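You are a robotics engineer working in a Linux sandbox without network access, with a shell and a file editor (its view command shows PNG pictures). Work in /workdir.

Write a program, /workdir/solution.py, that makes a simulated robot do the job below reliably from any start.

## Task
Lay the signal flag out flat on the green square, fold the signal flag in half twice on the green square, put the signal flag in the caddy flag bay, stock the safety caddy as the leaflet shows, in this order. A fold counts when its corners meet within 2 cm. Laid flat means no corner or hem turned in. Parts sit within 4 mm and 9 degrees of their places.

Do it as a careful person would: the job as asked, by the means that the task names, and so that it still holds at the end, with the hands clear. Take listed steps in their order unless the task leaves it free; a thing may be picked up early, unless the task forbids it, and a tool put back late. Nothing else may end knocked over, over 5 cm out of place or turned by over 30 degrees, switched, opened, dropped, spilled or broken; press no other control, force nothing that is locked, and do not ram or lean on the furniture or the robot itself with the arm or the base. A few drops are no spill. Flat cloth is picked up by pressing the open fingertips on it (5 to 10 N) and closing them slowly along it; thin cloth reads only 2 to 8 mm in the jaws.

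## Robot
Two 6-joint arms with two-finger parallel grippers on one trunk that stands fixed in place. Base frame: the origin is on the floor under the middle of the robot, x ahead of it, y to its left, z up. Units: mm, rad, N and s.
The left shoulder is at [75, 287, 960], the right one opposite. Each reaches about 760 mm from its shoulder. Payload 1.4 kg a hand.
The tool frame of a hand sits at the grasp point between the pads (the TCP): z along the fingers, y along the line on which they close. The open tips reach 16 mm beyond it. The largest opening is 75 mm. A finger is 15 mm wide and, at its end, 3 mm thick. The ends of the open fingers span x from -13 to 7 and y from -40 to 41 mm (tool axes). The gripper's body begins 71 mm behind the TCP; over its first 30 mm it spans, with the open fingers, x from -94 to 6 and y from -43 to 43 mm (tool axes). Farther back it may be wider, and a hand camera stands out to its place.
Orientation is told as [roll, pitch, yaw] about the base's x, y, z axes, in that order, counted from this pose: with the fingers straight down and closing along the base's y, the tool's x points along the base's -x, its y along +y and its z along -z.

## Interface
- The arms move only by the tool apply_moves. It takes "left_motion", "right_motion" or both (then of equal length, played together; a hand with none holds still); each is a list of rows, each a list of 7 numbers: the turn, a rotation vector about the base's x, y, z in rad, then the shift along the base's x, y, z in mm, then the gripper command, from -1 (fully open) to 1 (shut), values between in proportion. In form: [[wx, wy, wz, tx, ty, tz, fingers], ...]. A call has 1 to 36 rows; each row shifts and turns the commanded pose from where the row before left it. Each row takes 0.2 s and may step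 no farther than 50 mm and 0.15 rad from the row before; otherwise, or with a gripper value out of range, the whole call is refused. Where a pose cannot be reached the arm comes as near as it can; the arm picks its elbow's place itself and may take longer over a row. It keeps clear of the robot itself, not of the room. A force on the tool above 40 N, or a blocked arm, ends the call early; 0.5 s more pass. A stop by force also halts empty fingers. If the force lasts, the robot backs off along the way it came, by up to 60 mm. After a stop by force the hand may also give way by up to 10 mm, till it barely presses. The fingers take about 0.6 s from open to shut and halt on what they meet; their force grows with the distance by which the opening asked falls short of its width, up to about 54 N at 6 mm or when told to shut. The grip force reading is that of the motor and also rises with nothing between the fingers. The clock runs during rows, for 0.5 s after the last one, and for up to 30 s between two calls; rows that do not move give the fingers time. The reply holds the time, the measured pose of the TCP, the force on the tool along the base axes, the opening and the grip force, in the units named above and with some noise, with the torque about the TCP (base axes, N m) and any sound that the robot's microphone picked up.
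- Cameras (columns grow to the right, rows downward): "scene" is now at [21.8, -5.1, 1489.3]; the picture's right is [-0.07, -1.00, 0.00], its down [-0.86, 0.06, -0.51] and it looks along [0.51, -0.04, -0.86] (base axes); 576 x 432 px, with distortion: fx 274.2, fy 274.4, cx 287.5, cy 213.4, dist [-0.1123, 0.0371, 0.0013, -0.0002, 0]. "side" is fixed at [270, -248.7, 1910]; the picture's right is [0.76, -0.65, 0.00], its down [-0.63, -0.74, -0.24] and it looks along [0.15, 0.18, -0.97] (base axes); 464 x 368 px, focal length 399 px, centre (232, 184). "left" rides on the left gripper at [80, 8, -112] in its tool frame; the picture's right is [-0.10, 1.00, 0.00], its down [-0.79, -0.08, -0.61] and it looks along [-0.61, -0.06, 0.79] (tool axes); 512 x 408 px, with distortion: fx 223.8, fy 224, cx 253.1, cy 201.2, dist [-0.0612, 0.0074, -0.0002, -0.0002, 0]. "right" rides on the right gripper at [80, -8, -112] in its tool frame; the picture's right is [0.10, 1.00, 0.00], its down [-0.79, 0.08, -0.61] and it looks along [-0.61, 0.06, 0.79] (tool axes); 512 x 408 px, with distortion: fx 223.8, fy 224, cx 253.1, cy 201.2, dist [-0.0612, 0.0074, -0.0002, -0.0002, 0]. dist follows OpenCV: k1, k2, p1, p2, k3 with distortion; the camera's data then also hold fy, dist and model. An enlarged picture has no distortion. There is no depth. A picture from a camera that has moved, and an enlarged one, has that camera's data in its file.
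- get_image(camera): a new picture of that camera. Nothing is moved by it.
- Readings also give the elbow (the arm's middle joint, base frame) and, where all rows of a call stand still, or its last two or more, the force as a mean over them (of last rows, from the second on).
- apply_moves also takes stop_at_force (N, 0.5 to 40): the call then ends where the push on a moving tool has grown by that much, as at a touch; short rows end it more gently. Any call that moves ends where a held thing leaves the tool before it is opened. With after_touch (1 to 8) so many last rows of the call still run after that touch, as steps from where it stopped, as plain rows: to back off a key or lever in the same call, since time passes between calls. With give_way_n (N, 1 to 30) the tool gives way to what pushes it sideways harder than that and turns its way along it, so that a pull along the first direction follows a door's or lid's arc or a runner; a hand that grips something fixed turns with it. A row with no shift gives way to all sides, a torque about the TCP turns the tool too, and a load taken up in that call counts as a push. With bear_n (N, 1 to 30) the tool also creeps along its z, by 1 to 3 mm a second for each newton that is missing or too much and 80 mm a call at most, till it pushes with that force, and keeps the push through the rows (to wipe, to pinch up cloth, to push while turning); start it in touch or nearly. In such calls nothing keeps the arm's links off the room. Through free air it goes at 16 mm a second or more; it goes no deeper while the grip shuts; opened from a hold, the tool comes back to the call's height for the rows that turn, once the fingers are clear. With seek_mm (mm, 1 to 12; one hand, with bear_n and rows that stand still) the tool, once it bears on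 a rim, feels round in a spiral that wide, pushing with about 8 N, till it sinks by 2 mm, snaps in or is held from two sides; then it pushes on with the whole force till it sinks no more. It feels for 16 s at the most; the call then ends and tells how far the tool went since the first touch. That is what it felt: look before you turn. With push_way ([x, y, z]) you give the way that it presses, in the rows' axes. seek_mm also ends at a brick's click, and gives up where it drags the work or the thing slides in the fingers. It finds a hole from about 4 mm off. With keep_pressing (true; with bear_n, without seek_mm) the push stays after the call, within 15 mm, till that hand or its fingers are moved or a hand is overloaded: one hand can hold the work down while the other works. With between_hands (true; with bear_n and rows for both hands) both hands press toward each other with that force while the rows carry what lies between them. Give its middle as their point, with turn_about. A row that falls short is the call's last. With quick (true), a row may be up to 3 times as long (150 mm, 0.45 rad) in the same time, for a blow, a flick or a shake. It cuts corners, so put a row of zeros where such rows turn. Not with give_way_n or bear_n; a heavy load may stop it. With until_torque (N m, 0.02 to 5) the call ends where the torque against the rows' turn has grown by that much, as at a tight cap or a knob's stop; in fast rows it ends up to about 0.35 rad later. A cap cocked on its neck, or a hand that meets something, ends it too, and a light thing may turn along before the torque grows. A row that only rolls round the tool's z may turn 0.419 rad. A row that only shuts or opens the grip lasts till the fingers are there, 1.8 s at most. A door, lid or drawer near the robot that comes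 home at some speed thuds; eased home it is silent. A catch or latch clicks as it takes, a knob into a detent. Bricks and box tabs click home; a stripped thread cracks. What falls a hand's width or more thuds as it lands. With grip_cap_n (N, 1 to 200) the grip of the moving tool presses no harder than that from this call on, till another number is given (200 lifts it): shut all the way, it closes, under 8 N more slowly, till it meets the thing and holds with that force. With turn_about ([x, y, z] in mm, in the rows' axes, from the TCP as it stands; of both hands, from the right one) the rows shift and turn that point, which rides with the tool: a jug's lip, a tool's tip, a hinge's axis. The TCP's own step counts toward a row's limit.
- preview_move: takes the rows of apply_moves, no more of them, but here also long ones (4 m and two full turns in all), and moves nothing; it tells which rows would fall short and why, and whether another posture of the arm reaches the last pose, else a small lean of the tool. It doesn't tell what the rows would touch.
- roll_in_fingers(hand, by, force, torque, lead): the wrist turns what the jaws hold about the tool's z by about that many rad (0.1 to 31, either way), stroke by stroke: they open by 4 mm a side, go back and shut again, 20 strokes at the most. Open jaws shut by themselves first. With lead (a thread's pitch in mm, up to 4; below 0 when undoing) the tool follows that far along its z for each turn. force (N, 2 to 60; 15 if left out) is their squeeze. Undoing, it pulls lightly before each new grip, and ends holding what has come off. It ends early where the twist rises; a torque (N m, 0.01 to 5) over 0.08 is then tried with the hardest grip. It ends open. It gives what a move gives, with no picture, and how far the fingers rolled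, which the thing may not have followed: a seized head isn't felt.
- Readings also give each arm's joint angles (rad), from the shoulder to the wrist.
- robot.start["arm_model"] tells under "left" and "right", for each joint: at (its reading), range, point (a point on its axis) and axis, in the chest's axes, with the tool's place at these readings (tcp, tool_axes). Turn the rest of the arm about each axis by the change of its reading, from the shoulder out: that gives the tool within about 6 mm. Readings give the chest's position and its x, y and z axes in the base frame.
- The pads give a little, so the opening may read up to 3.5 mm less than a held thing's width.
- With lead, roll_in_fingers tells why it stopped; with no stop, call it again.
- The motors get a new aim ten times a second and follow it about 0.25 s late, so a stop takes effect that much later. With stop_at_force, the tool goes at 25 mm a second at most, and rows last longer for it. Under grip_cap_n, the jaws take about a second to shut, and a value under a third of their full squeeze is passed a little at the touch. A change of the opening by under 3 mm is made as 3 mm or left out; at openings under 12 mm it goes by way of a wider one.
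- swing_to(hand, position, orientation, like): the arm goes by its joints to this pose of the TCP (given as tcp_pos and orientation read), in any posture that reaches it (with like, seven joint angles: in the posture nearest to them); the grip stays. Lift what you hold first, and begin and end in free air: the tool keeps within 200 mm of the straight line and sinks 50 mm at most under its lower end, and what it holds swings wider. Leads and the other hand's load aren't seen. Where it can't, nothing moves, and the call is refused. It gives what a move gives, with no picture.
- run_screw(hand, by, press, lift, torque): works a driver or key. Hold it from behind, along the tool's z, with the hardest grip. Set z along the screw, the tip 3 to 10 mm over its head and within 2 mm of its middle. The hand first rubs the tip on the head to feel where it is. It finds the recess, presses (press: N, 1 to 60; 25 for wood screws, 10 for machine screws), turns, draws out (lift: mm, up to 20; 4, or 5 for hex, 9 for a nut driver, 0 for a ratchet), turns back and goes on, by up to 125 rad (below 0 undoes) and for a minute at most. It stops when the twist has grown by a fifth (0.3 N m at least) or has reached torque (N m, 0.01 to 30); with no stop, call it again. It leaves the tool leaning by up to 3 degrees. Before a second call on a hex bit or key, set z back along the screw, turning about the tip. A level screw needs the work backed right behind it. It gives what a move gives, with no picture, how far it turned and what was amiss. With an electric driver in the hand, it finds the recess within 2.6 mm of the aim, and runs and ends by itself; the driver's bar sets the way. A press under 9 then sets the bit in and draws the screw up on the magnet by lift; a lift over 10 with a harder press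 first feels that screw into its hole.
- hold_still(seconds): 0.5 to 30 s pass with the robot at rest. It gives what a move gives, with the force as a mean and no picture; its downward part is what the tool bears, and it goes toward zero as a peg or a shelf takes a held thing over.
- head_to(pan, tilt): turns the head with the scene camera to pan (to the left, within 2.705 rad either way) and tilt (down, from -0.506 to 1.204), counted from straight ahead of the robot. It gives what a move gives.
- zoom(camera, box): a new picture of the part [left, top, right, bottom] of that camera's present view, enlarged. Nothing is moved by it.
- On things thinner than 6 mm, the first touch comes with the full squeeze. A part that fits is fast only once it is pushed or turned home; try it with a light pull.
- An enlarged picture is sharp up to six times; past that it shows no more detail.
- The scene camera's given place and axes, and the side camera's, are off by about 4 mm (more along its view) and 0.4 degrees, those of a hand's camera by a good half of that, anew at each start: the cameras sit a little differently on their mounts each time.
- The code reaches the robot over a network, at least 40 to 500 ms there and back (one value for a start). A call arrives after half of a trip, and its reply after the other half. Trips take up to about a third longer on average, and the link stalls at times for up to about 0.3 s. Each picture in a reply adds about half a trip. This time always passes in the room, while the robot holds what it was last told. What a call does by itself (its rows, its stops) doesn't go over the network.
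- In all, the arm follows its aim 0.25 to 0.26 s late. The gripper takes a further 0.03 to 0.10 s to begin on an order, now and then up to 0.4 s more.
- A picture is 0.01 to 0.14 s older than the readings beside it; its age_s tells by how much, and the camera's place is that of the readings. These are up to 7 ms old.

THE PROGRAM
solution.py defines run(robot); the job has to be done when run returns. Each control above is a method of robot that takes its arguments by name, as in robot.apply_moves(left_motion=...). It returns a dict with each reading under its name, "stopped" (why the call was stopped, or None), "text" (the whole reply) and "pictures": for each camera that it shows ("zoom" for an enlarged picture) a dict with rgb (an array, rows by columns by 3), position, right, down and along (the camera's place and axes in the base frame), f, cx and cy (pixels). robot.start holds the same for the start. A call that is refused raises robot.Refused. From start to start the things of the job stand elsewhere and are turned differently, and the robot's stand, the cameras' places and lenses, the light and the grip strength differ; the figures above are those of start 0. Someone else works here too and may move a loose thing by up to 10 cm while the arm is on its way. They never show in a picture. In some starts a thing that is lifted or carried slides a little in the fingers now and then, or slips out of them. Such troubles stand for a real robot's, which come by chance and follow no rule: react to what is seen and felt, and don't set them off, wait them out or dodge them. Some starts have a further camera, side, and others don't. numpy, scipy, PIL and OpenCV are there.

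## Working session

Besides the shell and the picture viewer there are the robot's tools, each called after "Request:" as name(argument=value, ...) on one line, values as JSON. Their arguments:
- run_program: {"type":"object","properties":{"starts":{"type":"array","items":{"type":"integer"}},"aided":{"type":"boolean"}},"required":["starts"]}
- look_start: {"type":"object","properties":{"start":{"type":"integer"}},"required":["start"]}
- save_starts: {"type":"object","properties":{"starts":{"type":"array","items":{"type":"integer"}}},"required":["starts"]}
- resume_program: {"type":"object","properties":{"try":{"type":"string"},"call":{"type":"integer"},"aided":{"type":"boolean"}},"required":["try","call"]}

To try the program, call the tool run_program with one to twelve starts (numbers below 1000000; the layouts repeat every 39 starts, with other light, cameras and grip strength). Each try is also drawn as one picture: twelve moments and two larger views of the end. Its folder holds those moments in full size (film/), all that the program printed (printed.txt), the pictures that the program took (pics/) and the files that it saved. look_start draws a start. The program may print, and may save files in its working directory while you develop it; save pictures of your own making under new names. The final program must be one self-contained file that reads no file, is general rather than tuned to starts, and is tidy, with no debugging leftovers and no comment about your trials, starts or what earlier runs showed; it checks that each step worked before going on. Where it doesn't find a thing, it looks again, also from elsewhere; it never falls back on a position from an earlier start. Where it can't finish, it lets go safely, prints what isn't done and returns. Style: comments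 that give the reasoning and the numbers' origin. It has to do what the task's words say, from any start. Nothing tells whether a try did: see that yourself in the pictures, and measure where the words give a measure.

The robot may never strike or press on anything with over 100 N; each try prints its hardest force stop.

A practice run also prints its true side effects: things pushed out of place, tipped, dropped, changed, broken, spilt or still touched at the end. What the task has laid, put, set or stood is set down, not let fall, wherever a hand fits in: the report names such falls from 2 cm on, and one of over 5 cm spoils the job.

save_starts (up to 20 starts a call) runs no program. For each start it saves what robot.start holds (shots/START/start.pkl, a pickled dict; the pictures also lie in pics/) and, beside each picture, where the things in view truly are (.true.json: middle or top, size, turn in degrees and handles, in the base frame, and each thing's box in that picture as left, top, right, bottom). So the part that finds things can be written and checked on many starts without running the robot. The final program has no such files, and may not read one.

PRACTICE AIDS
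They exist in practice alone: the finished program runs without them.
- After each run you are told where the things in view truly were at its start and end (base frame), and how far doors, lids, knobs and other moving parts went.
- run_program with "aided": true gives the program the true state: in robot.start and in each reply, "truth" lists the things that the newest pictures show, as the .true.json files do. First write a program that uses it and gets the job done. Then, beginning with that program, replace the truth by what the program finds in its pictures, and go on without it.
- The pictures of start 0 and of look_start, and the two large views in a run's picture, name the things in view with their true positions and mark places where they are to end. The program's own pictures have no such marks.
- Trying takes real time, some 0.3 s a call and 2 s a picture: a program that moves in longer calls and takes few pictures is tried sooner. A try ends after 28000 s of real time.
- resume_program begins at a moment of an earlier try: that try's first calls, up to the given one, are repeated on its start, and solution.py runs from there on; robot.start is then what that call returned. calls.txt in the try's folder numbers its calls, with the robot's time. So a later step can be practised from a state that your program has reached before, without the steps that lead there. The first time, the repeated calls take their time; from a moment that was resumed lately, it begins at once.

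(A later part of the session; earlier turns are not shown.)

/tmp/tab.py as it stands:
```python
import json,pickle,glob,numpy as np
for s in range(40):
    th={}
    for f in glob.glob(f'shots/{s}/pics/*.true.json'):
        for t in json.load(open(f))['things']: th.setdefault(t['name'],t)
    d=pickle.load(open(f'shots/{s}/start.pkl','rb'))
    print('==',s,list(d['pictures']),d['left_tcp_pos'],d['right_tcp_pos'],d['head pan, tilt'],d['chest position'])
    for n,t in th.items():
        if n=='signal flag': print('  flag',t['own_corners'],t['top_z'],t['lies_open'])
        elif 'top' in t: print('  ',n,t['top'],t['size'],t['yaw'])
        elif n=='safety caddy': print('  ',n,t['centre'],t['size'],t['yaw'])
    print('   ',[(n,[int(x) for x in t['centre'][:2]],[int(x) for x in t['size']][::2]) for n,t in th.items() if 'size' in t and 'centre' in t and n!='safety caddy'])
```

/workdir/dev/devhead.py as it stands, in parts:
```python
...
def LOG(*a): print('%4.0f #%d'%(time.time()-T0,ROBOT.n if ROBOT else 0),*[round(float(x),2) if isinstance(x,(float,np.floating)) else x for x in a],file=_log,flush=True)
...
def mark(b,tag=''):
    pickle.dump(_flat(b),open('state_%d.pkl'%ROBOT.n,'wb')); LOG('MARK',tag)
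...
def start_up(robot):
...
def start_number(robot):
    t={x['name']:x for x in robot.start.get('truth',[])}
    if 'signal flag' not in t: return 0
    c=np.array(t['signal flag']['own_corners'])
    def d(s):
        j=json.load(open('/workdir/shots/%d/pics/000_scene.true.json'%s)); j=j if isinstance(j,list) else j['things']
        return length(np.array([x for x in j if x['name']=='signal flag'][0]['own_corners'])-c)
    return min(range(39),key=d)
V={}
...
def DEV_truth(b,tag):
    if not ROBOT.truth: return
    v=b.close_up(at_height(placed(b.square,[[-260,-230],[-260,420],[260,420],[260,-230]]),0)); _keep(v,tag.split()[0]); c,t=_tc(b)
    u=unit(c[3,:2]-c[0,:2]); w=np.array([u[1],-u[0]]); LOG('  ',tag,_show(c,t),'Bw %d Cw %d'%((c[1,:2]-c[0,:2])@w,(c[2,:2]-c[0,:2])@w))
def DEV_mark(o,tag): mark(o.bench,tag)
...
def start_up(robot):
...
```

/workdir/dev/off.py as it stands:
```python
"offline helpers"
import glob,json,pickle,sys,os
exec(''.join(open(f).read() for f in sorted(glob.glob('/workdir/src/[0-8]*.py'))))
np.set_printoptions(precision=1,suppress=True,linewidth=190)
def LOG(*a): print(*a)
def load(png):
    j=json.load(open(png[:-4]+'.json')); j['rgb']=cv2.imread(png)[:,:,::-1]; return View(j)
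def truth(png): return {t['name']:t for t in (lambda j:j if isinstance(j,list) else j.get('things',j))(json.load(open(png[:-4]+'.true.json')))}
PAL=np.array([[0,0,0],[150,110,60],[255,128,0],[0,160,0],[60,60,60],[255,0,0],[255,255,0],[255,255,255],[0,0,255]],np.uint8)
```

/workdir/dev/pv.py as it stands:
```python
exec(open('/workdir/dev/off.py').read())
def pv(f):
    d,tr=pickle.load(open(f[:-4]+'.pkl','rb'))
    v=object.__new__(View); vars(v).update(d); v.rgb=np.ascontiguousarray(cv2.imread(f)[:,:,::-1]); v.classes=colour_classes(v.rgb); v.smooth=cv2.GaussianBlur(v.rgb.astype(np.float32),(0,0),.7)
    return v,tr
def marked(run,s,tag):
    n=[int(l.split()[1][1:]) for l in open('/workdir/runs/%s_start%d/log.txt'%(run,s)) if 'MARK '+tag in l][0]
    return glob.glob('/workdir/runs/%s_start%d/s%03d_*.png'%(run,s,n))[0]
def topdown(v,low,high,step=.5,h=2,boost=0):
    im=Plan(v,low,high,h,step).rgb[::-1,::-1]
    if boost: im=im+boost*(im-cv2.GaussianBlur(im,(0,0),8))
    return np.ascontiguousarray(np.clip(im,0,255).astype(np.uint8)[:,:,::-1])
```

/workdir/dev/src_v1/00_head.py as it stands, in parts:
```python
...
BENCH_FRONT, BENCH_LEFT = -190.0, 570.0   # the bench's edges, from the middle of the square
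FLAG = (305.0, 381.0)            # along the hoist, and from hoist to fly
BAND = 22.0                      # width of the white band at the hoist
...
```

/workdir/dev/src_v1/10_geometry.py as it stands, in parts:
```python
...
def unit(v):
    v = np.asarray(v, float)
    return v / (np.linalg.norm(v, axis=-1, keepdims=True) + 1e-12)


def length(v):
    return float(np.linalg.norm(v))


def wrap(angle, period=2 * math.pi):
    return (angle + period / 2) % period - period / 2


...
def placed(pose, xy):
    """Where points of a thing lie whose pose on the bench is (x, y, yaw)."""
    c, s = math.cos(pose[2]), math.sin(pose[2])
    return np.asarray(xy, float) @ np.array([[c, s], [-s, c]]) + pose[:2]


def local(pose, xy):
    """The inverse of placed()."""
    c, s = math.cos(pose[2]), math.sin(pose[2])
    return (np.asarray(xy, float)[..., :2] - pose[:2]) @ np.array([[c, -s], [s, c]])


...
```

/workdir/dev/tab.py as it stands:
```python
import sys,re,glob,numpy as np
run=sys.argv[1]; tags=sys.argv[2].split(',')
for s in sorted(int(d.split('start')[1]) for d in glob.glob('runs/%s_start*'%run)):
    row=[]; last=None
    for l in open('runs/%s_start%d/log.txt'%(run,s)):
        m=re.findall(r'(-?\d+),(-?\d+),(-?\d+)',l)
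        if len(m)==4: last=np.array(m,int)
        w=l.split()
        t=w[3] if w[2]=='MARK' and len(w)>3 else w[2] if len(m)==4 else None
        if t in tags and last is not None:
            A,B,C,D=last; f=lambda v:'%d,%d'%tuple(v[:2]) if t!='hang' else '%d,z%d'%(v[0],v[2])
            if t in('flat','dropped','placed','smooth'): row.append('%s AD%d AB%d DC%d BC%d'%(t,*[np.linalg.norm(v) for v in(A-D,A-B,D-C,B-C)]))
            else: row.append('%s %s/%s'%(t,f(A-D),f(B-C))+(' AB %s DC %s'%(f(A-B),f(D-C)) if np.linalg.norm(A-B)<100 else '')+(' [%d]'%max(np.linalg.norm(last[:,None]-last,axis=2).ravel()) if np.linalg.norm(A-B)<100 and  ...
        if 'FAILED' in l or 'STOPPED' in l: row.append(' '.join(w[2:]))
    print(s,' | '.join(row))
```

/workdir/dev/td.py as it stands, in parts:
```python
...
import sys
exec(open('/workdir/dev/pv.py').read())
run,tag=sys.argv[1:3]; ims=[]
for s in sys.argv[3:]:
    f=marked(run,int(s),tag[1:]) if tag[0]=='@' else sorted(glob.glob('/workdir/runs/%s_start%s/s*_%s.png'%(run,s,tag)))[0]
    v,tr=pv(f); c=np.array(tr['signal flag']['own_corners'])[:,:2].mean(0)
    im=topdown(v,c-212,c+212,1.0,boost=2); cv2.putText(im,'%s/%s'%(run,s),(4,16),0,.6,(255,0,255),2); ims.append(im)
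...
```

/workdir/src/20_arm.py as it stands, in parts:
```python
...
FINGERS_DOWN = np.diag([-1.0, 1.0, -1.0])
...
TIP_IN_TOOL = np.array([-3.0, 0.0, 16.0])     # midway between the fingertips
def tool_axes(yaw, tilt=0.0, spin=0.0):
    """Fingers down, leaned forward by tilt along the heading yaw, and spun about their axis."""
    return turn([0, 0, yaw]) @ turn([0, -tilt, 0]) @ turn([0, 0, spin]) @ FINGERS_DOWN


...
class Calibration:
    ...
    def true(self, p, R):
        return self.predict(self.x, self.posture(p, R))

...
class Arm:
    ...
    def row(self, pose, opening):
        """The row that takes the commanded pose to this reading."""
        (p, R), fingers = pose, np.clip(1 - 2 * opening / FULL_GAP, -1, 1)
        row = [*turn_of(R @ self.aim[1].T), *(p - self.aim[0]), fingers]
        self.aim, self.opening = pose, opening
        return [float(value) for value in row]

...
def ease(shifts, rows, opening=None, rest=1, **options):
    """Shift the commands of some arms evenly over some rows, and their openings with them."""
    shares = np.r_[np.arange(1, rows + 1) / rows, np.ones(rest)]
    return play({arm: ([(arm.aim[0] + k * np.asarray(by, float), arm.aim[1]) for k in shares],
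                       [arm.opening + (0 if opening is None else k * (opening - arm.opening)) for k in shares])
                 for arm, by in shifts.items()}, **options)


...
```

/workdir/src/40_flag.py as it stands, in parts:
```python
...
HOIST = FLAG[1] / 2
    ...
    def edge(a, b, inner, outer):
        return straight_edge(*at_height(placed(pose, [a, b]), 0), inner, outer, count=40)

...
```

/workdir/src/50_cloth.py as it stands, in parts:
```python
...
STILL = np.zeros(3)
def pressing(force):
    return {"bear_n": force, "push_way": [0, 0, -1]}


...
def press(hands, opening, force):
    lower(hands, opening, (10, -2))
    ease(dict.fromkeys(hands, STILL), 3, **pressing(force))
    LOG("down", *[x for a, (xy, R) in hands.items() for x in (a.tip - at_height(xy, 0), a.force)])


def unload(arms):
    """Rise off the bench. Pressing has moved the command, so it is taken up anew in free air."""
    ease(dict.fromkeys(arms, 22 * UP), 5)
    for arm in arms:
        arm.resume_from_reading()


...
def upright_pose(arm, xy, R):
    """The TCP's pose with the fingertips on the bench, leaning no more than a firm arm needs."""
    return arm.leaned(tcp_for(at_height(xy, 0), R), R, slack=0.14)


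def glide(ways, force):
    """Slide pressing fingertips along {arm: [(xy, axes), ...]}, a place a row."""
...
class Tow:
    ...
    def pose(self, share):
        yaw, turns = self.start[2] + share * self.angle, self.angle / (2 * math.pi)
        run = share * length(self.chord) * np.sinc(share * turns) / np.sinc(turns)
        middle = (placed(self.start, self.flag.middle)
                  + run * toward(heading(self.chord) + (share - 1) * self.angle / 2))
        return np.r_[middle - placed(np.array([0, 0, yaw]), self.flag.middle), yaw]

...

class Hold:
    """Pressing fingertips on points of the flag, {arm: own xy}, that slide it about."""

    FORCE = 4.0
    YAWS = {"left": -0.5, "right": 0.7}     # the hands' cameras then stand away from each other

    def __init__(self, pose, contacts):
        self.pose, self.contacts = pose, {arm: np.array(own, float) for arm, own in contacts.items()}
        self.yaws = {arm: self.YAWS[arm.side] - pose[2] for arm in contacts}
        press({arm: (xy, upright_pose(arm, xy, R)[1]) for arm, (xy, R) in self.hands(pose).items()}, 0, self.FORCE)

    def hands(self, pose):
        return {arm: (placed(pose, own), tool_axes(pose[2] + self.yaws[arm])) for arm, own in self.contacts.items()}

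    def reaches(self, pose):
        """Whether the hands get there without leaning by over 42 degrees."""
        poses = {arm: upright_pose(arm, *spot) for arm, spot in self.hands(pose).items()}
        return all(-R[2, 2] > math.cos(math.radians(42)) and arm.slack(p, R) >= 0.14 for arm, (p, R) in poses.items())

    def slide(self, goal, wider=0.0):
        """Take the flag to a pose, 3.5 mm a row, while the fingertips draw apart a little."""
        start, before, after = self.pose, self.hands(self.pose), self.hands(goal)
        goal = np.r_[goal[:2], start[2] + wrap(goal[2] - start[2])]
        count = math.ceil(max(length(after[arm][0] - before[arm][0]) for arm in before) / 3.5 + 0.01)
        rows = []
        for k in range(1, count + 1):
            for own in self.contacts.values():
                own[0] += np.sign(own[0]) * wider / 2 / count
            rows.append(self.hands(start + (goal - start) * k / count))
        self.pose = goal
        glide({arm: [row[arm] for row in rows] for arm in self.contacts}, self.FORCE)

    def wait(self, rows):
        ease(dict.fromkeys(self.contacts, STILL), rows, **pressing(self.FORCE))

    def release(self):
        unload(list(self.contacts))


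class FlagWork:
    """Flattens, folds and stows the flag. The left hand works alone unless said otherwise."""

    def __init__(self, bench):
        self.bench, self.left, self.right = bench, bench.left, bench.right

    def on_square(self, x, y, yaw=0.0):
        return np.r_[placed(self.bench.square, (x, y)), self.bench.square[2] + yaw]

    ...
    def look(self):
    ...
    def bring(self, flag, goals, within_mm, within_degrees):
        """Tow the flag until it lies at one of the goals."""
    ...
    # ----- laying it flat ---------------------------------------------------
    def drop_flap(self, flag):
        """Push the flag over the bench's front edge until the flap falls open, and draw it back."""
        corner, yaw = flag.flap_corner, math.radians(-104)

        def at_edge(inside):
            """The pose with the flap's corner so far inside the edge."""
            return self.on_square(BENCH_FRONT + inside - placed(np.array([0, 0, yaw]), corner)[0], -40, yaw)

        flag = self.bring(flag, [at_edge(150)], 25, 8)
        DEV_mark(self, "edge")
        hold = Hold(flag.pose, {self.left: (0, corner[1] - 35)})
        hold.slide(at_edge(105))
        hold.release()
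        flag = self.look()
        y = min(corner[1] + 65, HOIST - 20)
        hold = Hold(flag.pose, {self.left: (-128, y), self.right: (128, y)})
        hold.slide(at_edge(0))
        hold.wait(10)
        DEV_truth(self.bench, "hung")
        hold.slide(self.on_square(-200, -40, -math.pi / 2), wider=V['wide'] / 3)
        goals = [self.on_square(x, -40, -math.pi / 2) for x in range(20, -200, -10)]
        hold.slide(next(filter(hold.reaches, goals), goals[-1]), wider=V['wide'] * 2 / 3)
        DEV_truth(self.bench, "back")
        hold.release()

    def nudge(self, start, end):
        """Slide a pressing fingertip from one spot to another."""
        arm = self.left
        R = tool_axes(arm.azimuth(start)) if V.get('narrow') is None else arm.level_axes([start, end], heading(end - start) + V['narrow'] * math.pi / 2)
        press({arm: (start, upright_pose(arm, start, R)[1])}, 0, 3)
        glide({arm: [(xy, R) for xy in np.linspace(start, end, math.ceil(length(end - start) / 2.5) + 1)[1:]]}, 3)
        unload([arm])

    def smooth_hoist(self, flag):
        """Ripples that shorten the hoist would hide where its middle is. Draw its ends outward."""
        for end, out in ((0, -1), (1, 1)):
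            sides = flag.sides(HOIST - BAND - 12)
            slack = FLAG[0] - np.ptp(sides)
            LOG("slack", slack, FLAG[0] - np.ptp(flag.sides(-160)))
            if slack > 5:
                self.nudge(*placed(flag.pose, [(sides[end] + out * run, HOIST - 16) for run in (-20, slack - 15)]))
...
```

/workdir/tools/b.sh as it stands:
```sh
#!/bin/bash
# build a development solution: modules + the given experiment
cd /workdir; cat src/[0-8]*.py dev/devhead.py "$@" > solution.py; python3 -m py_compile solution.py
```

```bash
cd /workdir && cat > dev/tips.py <<'E'
import sys,re,ast
exec(open('/workdir/dev/off.py').read())
def unflat(o):
    if isinstance(o,(list,tuple)): return type(o)(unflat(x) for x in o)
    if isinstance(o,dict):
        if '__robot__' in o: return None
        if '__cls__' in o:
            x=object.__new__(globals()[o['__cls__']]); vars(x).update(unflat(o['d'])); return x
        return {k:unflat(v) for k,v in o.items()}
    return o
def tips(d):
    b=unflat(pickle.load(open(sorted(glob.glob(d+'/state_*.pkl'))[0],'rb'))); out={'left':{},'right':{}}
    for l in open(d+'/trace.txt'):
        w=l.split(); g=re.findall(r'\[[-\d., ]+\]',l.split('}')[-1]); p,o,f=[np.array(ast.literal_eval(x)) for x in g[:3]]
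        arm=getattr(b,w[2]); P,R=arm.calibration.true(p,Rotation.from_euler('xyz',o).as_matrix()@FINGERS_DOWN)
        out[w[2]][int(w[0])]=(P+R@TIP_IN_TOOL,R,f,'bear_n' in l)
    return b,out
if __name__=='__main__':
  for run in sys.argv[1:]:
    for s in sorted(int(d.split('start')[1]) for d in glob.glob('runs/%s_start*'%run)):
        d='runs/%s_start%d'%(run,s); b,T=tips(d); row=[]; last=None
        def rel(c,n):
            A,B,C,D=c[:,:2]; u=unit(D-A); w=np.array([u[1],-u[0]])
            l,r=[T[h][max(k for k in T[h] if k<=n)][0][:2] for h in('left','right')]
            return 'L %d,%d R %d,%d sp %d AD %d'%((l-A)@u,(l-A)@w,-(r-D)@u,(r-D)@w,length(l-r),length(A-D))
        for l in open(d+'/log.txt'):
            m=re.findall(r'(-?\d+),(-?\d+),(-?\d+)',l); w=l.split(); n=int(w[1][1:])
            if len(m)==4: last=np.array(m,float)
            if w[2]=='down' and l.count('[')==4: row.append('dn '+rel(last,n))
            if w[2] in('hung','back'): row.append(w[2]+' '+rel(last,n))
            if w[2]=='back': break
        print(run,s,' | '.join(row))
E
python3 dev/tips.py 118 122
```

```text
118 0 dn L 22,25 R 19,24 sp 258 AD 300 | hung L 24,28 R 18,29 sp 259 AD 302 | back L 32,-5 R 15,23 sp 249 AD 296
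118 1 dn L 40,126 R 29,101 sp 236 AD 305 | dn L 21,21 R 26,17 sp 257 AD 305 | hung L 14,20 R 16,23 sp 256 AD 288 | back L 11,19 R 1,19 sp 247 AD 261
118 2 dn L 22,31 R 18,28 sp 256 AD 297 | hung L 24,33 R 17,31 sp 254 AD 296 | back L 20,28 R 15,29 sp 250 AD 286
118 3 dn L 41,127 R 26,102 sp 237 AD 304 | dn L 17,21 R 25,20 sp 257 AD 299 | hung L 18,23 R 18,22 sp 256 AD 293 | back L 14,21 R 19,20 sp 243 AD 278
118 4 dn L 18,24 R 18,25 sp 257 AD 294 | hung L 21,12 R 15,20 sp 259 AD 296 | back L 15,9 R 14,14 sp 249 AD 279
118 5 dn L 40,103 R 30,79 sp 236 AD 305 | dn L 18,16 R 29,16 sp 255 AD 303 | hung L 16,13 R 27,17 sp 257 AD 301 | back L 16,-6 R 21,18 sp 246 AD 283
118 6 dn L 23,24 R 20,23 sp 256 AD 300 | hung L 23,25 R 13,24 sp 258 AD 294 | back L 20,23 R 14,14 sp 252 AD 287
118 7 dn L 43,111 R 28,86 sp 235 AD 306 | dn L 11,25 R 36,23 sp 254 AD 302 | hung L 8,16 R 19,23 sp 255 AD 283 | back L 0,15 R 18,25 sp 247 AD 266
118 8 dn L 19,25 R 20,26 sp 256 AD 296 | hung L 19,20 R 21,27 sp 261 AD 302 | back L 20,17 R 12,25 sp 261 AD 293
118 9 dn L 39,108 R 29,81 sp 236 AD 304 | dn L 14,19 R 33,19 sp 256 AD 304 | hung L 11,5 R 24,14 sp 258 AD 294 | back L 7,2 R 24,13 sp 254 AD 286
118 10 dn L 18,22 R 19,22 sp 257 AD 296 | hung L 20,22 R 14,25 sp 260 AD 295 | back L 14,21 R 11,23 sp 259 AD 285
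118 11 dn L 41,108 R 26,83 sp 237 AD 303 | dn L 13,21 R 29,21 sp 256 AD 299 | hung L 11,9 R 17,17 sp 259 AD 287 | back L 4,1 R 17,16 sp 259 AD 281
122 0 dn L 25,24 R 24,22 sp 255 AD 306 | hung L 14,26 R 15,25 sp 255 AD 284 | back L 15,10 R 5,16 sp 248 AD 269
122 1 dn L 22,18 R 25,21 sp 256 AD 303 | hung L 23,20 R 13,21 sp 255 AD 293 | back L 21,16 R 0,18 sp 246 AD 268
122 2 dn L 9,35 R 12,35 sp 256 AD 279 | hung L 11,37 R 10,37 sp 257 AD 279 | back L 5,30 R 6,35 sp 252 AD 265
122 3 dn L 21,24 R 26,20 sp 257 AD 304 | hung L 22,25 R 21,23 sp 256 AD 300 | back L 18,23 R 10,17 sp 247 AD 277
122 4 dn L 21,20 R 22,21 sp 257 AD 301 | hung L 22,21 R 20,22 sp 258 AD 300 | back L 19,19 R 8,14 sp 249 AD 277
122 5 dn L 21,19 R 25,18 sp 255 AD 302 | hung L 9,20 R 19,22 sp 254 AD 283 | back L 11,20 R 6,18 sp 244 AD 262
122 6 dn L 23,25 R 24,24 sp 257 AD 305 | hung L 25,26 R 23,26 sp 255 AD 303 | back L -8,9 R 1,19 sp 267 AD 260
122 7 dn L 23,25 R 23,25 sp 256 AD 304 | hung L 17,20 R 20,28 sp 257 AD 295 | back L 10,18 R -3,20 sp 268 AD 275
122 8 dn L 17,28 R 21,26 sp 255 AD 294 | hung L 13,26 R 20,30 sp 260 AD 293 | back L 7,17 R 5,28 sp 269 AD 281
122 9 dn L 22,21 R 25,21 sp 255 AD 303 | hung L 21,22 R 15,24 sp 258 AD 294 | back L 9,16 R 2,19 sp 266 AD 278
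122 10 dn L 23,21 R 26,22 sp 254 AD 304 | hung L 22,23 R 12,30 sp 254 AD 289 | back L 13,18 R -1,14 sp 269 AD 281
122 11 dn L 23,23 R 22,21 sp 257 AD 303 | hung L 24,22 R 20,23 sp 258 AD 303 | back L -6,6 R 7,14 sp 270 AD 271
```

```bash
cd /workdir && python3 dev/tab.py 118 flat,one,two | cut -c1-170; python3 dev/tab.py 122 one,regrip,two,squared | cut -c1-200
```

```text
0 flat AD299 AB366 DC363 BC305 | one -8,16/-12,4 | two -15,26/-19,1 AB 3,10 DC -1,-15 [30]
1 flat AD275 AB359 DC346 BC305 | one 22,4/-8,-11 | two 23,5/-46,15 AB 33,7 DC -36,17 [48]
2 flat AD293 AB376 DC375 BC305 | one 0,4/3,6 | two -3,9/-18,10 AB 10,-18 DC -5,-17 [30]
3 flat AD286 AB365 DC355 BC305 | one 9,3/-7,-6 | two 4,9/-31,17 AB 9,-5 DC -26,3 [35]
4 flat AD287 AB376 DC379 BC305 | one 13,-8/-5,-6 | two 12,-5/-25,11 AB 23,-5 DC -14,11 [28]
5 flat AD291 AB331 DC350 BC299 | one 5,-14/-5,-4 | two 3,-10/-22,17 AB 21,-39 DC -4,-12 [44]
6 flat AD289 AB372 DC358 BC304 | one 0,21/4,11 | two 3,18/-29,9 AB 39,-11 DC 7,-20 [46]
7 flat AD276 AB341 DC345 BC295 | one 7,-1/4,-1 | STOPPED out of reach | two 8,-1/-12,11 AB 13,-13 DC -7,-1 [20]
8 flat AD289 AB373 DC367 BC305 | one -22,12/-3,2 | two -22,14/-9,1 AB -6,-11 DC 7,-24 [30]
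9 FAILED the flag was not found
10 flat AD290 AB371 DC369 BC305 | one 7,-1/-11,1 | two -3,8/-19,4 AB -27,25 DC -43,21 [54]
11 FAILED the flag was not found
0 one 0,14/4,5 | regrip -4,17/-2,-1 | two -4,17/-13,7 AB -21,43 DC -30,33 [60] | squared -1,6/-15,6 AB -16,30 DC -30,30 [47]
1 one 15,-2/-2,3 | regrip 14,1/0,4 | two 15,-2/-15,6 AB 13,-11 DC -17,-3 [17] | squared 13,3/-11,-4 AB 13,1 DC -11,-6 [13]
2 STOPPED out of reach | one 20,1/4,1 | regrip 21,12/-8,-5 | two 22,8/-14,10 AB 3,-6 DC -33,-4 [33] | squared 18,10/-13,5 AB 7,-4 DC -24,-9 [26]
3 one 3,20/3,6 | regrip -4,24/-4,2 | two -1,25/-12,3 AB 8,-3 DC -3,-25 [29] | squared -6,25/-9,-6 AB 9,3 DC 6,-28 [28]
4 one 25,-13/3,-2 | regrip 30,-10/2,-3 | two 28,-10/-6,10 AB 20,-14 DC -14,6 [29] | squared 23,-6/-8,4 AB 21,-10 DC -10,0 [23]
5 one -12,18/2,4 | regrip -11,23/4,5 | two -12,23/-17,6 AB 11,-22 DC 6,-39 [50] | squared -14,20/-15,5 AB 15,-10 DC 14,-25 [41]
6 one -11,10/5,9 | regrip -16,17/-1,3 | two -15,16/-25,14 AB 4,11 DC -6,9 [33] | squared -24,8/-13,2 AB -2,8 DC 9,2 [25]
7 one 23,-5/17,1 | regrip 21,-3/8,0 | STOPPED out of reach | two 23,-6/5,6 AB 7,-6 DC -11,6 [24] | squared 24,9/2,-1 AB 11,-2 DC -11,-12 [27]
8 one -25,-20/-7,2 | regrip 3,-6/-9,0 | two -3,-6/-22,-2 AB 6,0 DC -13,4 [22] | squared 0,-8/-18,-8 AB 7,0 DC -11,0 [19]
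9 one -7,6/6,5 | regrip 7,11/-1,-3 | two 5,13/-32,-2 AB 25,3 DC -12,-12 [32] | squared 2,15/-22,-6 AB 22,4 DC -2,-17 [26]
10 STOPPED out of reach | one 7,20/-258,44 | regrip 6,20/-210,71 | two 34,6/-130,-103 | squared 23,2/-129,-105 | STOPPED stopped in row 4 (right hand): the force on the tool passed its limit at 41 N (
11 one -28,46/4,14 | regrip -34,40/-1,9 | two -23,32/-10,-3 AB -5,10 DC 8,-25 [39] | squared -18,26/-6,-7 AB 0,1 DC 12,-32 [34]
```

```bash
cd /workdir && cat > dev/td2.py <<'E'
# top-down montage with true corners: run tag half scale cols starts...
import sys
exec(open('/workdir/dev/pv.py').read())
run,tags=sys.argv[1:3]; half=float(sys.argv[3]); step=float(sys.argv[4]); cols=int(sys.argv[5]); ims=[]
for s in sys.argv[6:]:
  for tag in tags.split(','):
    try: f=marked(run,int(s),tag[1:]) if tag[0]=='@' else sorted(glob.glob('/workdir/runs/%s_start%s/s*_%s.png'%(run,s,tag)))[0]
    except IndexError: continue
    v,tr=pv(f); t=tr['signal flag']; c=np.array(t['centre'])[:2]
    im=topdown(v,c-half,c+half,step,boost=1.5); cv2.putText(im,'%s/%s %s'%(run,s,tag),(4,16),0,.5,(255,0,255),2)
    for n,p in zip('ABCD',t['own_corners']):
        q=(c+half-np.array(p[:2]))/step; cv2.circle(im,(int(q[1]),int(q[0])),3,(255,0,0),-1); cv2.putText(im,n,(int(q[1])-14,int(q[0])-4),0,.5,(255,0,0),2)
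    ims.append(im)
while len(ims)%cols: ims.append(ims[0]*0)
cv2.imwrite('v/m.png',np.vstack([np.hstack(ims[i:i+cols]) for i in range(0,len(ims),cols)]))
E
python3 dev/td2.py 118 @one,ridge,@two 205 1.0 3 2 4 10
```

```text
(no output)
```

View /workdir/v/m.png

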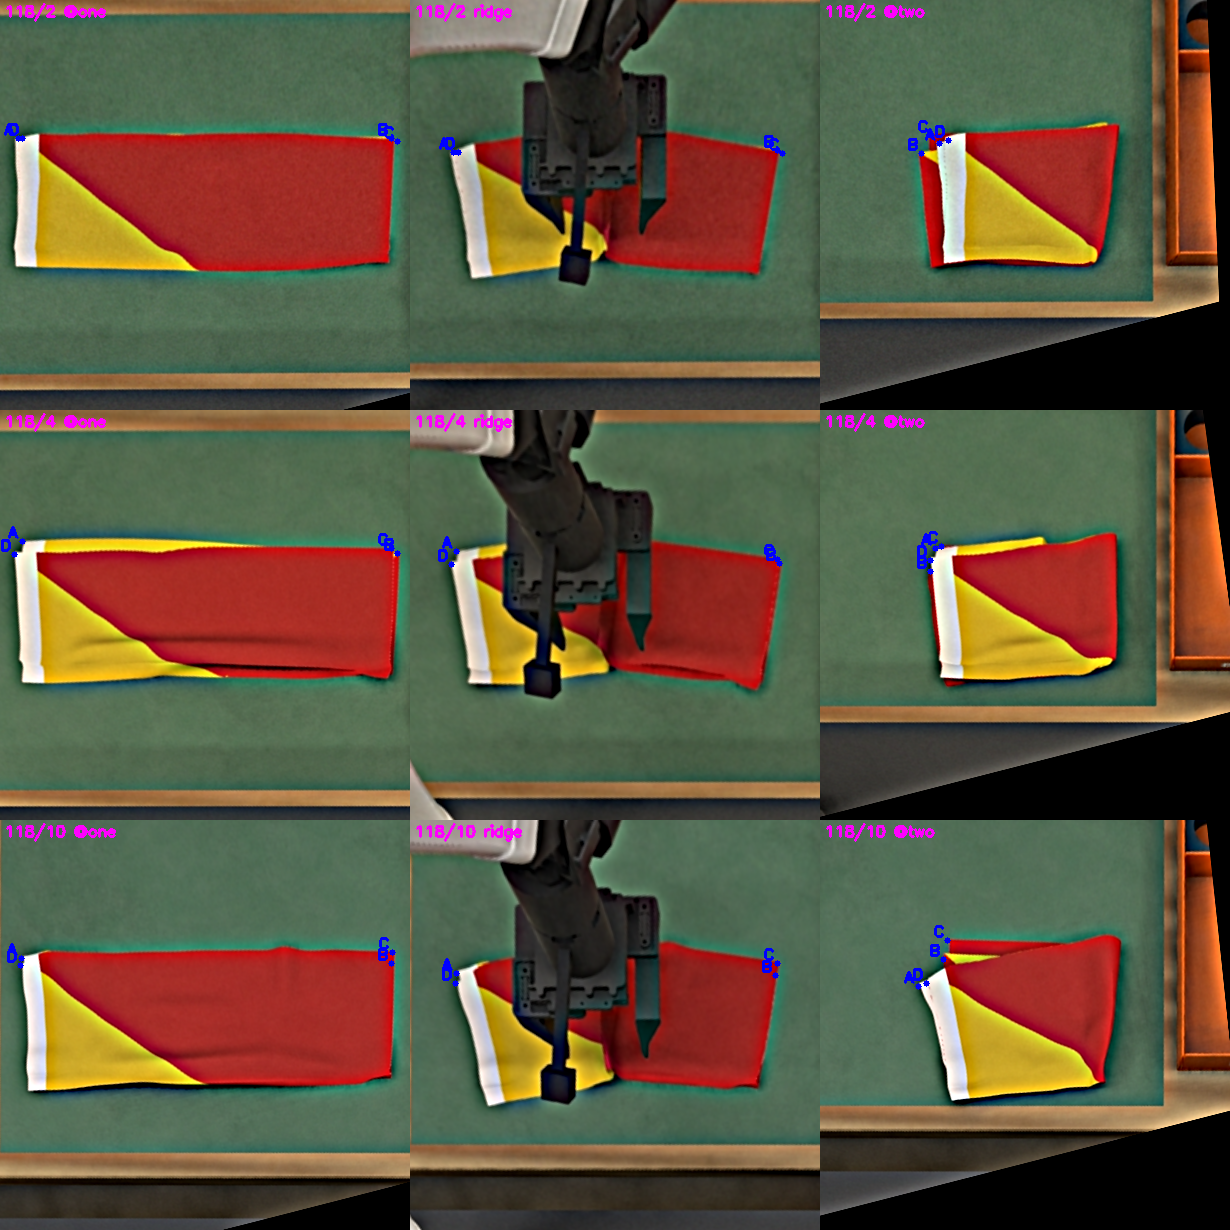

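```bash
cd /workdir && python3 - <<'E'
import re
s=open('src/50_cloth.py').read()
a=s.index('class Hold:'); b=s.index('class FlagWork:')
s=s[:a]+'''class Hold:
    """Pressing fingertips on points of the flag, {arm: own xy}, that slide it about."""

    FORCE = 4.0
    YAWS = {"left": -0.35, "right": 0.45}     # the hands' cameras then stand away from each other

    def __init__(self, pose, contacts):
        self.pose, self.contacts = pose, {arm: np.array(own, float) for arm, own in contacts.items()}
        self.yaws = {arm: self.YAWS[arm.side] - pose[2] for arm in contacts}
        self.trim = 0.0
        press({arm: (xy, upright_pose(arm, xy, R)[1]) for arm, (xy, R) in self.hands(pose).items()}, 0, self.FORCE)
        self.offset = self.excess()

    def line(self):
        """Unit vectors, in the flag's axes, that point away from the other fingertip."""
        middle = np.mean(list(self.contacts.values()), axis=0)
        return {arm: unit(own - middle) for arm, own in self.contacts.items()}

    def excess(self):
        """How much farther apart the fingertips are than their points of the flag."""
        return sum((local(self.pose, arm.tip) - self.contacts[arm]) @ out for arm, out in self.line().items())

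    def hands(self, pose):
        return {arm: (placed(pose, self.contacts[arm] + out * self.trim / 2), tool_axes(pose[2] + self.yaws[arm]))
                for arm, out in self.line().items()}

    def reaches(self, pose):
        """Whether the hands get there without leaning by over 42 degrees."""
        poses = {arm: upright_pose(arm, *spot) for arm, spot in self.hands(pose).items()}
        return all(-R[2, 2] > math.cos(math.radians(42)) and arm.slack(p, R) >= 0.14 for arm, (p, R) in poses.items())

    def slide(self, goal, wider=0.0):
        """Take the flag to a pose while the fingertips draw apart by some mm. The joints' friction
        would let their distance stray by up to 10 mm, so it is steered every 12 rows."""
        start, before, after = self.pose, self.hands(self.pose), self.hands(goal)
        goal = np.r_[goal[:2], start[2] + wrap(goal[2] - start[2])]
        count = max(math.ceil(max(length(after[arm][0] - before[arm][0]) for arm in before) / V['speed']),
                    math.ceil(abs(wider) / 2.5), 3)
        for part in np.array_split(np.arange(1, count + 1), math.ceil(count / 12)):
            correction, rows = -0.8 * (self.excess() - self.offset), []
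            for k in part:
                for arm, out in self.line().items():
                    self.contacts[arm] += out * wider / 2 / count
                self.trim += correction / len(part)
                self.pose = start + (goal - start) * k / count
                rows.append(self.hands(self.pose))
            glide({arm: [row[arm] for row in rows] for arm in self.contacts}, self.FORCE)
            LOG("spacing", self.excess() - self.offset, self.trim)

    def spread(self, wider):
        """Draw the fingertips apart, to within a millimetre."""
        self.slide(self.pose, wider)
        for _ in range(4):
            if self.excess() - self.offset < -1:
                self.slide(self.pose)

    def wait(self, rows):
        ease(dict.fromkeys(self.contacts, STILL), rows, **pressing(self.FORCE))

    def release(self):
        unload(list(self.contacts))


'''+s[b:]
a=s.index('    def drop_flap'); b=s.index('    def nudge')
s=s[:a]+'''    def drop_flap(self, flag):
        """Push the flag over the bench's front edge until the flap falls open, and draw it back."""
        corner, yaw = flag.flap_corner, math.radians(V['skew'] - 90)

        def at_edge(inside):
            """The pose with the flap's corner so far inside the edge."""
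            return self.on_square(BENCH_FRONT + inside - placed(np.array([0, 0, yaw]), corner)[0], -30, yaw)

        flag = self.bring(flag, [at_edge(160)], 25, 8)
        DEV_mark(self, "edge")
        hold = Hold(flag.pose, {self.left: (0, corner[1] - V['first'])})
        hold.slide(at_edge(V['inside']))
        hold.release()
        flag = self.look()
        y = min(corner[1] + 65, HOIST - V['deep'])
        hold = Hold(flag.pose, {self.left: (-V['half'], y), self.right: (V['half'], y)})
        if V['slack']:
            hold.slide(hold.pose, -V['slack'])
        hold.slide(at_edge(0))
        hold.wait(10)
        DEV_truth(self.bench, "hung")
        side = local(self.bench.square, hold.pose)[1]
        hold.slide(self.on_square(-200, side, -math.pi / 2))
        goals = [self.on_square(x, side, -math.pi / 2) for x in range(0, -200, -10)]
        hold.slide(next(filter(hold.reaches, goals), goals[-1]))
        hold.spread(V['slack'])
        DEV_truth(self.bench, "back")
        hold.release()

    def stretch_hoist(self, flag):
        """Draw out ripples that shorten the hoist."""
        sides = flag.sides(HOIST - BAND - 12)
        slack = FLAG[0] - np.ptp(sides)
        LOG("slack", slack)
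        if slack < 4:
            return flag
        hold = Hold(flag.pose, {self.left: (sides[0] + 16, HOIST - 18), self.right: (sides[1] - 16, HOIST - 18)})
        hold.spread(slack + 1)
        hold.release()
        return self.look()

'''+s[b:]
open('src/50_cloth.py','w').write(s)
E
cat > dev/e110.py <<'E'
def run(robot):
    n=start_number(robot); b=start_up(robot); LOG('start',n); mark(b,'ready')
    V.update(half=(128,110,92)[n%3],slack=(0,8)[n//3%2],skew=(0,-8)[n//6],deep=32,speed=5,first=45,inside=100)
    LOG('VARIANT',V); w=FlagWork(b)
    try:
        w.drop_flap(w.look()); f=w.look(); mark(b,'dropped')
        f=w.stretch_hoist(f); mark(b,'smooth')
    except Failed as e: LOG('FAILED',e)
E
tools/b.sh dev/e110.py
```

```text
(no output)
```

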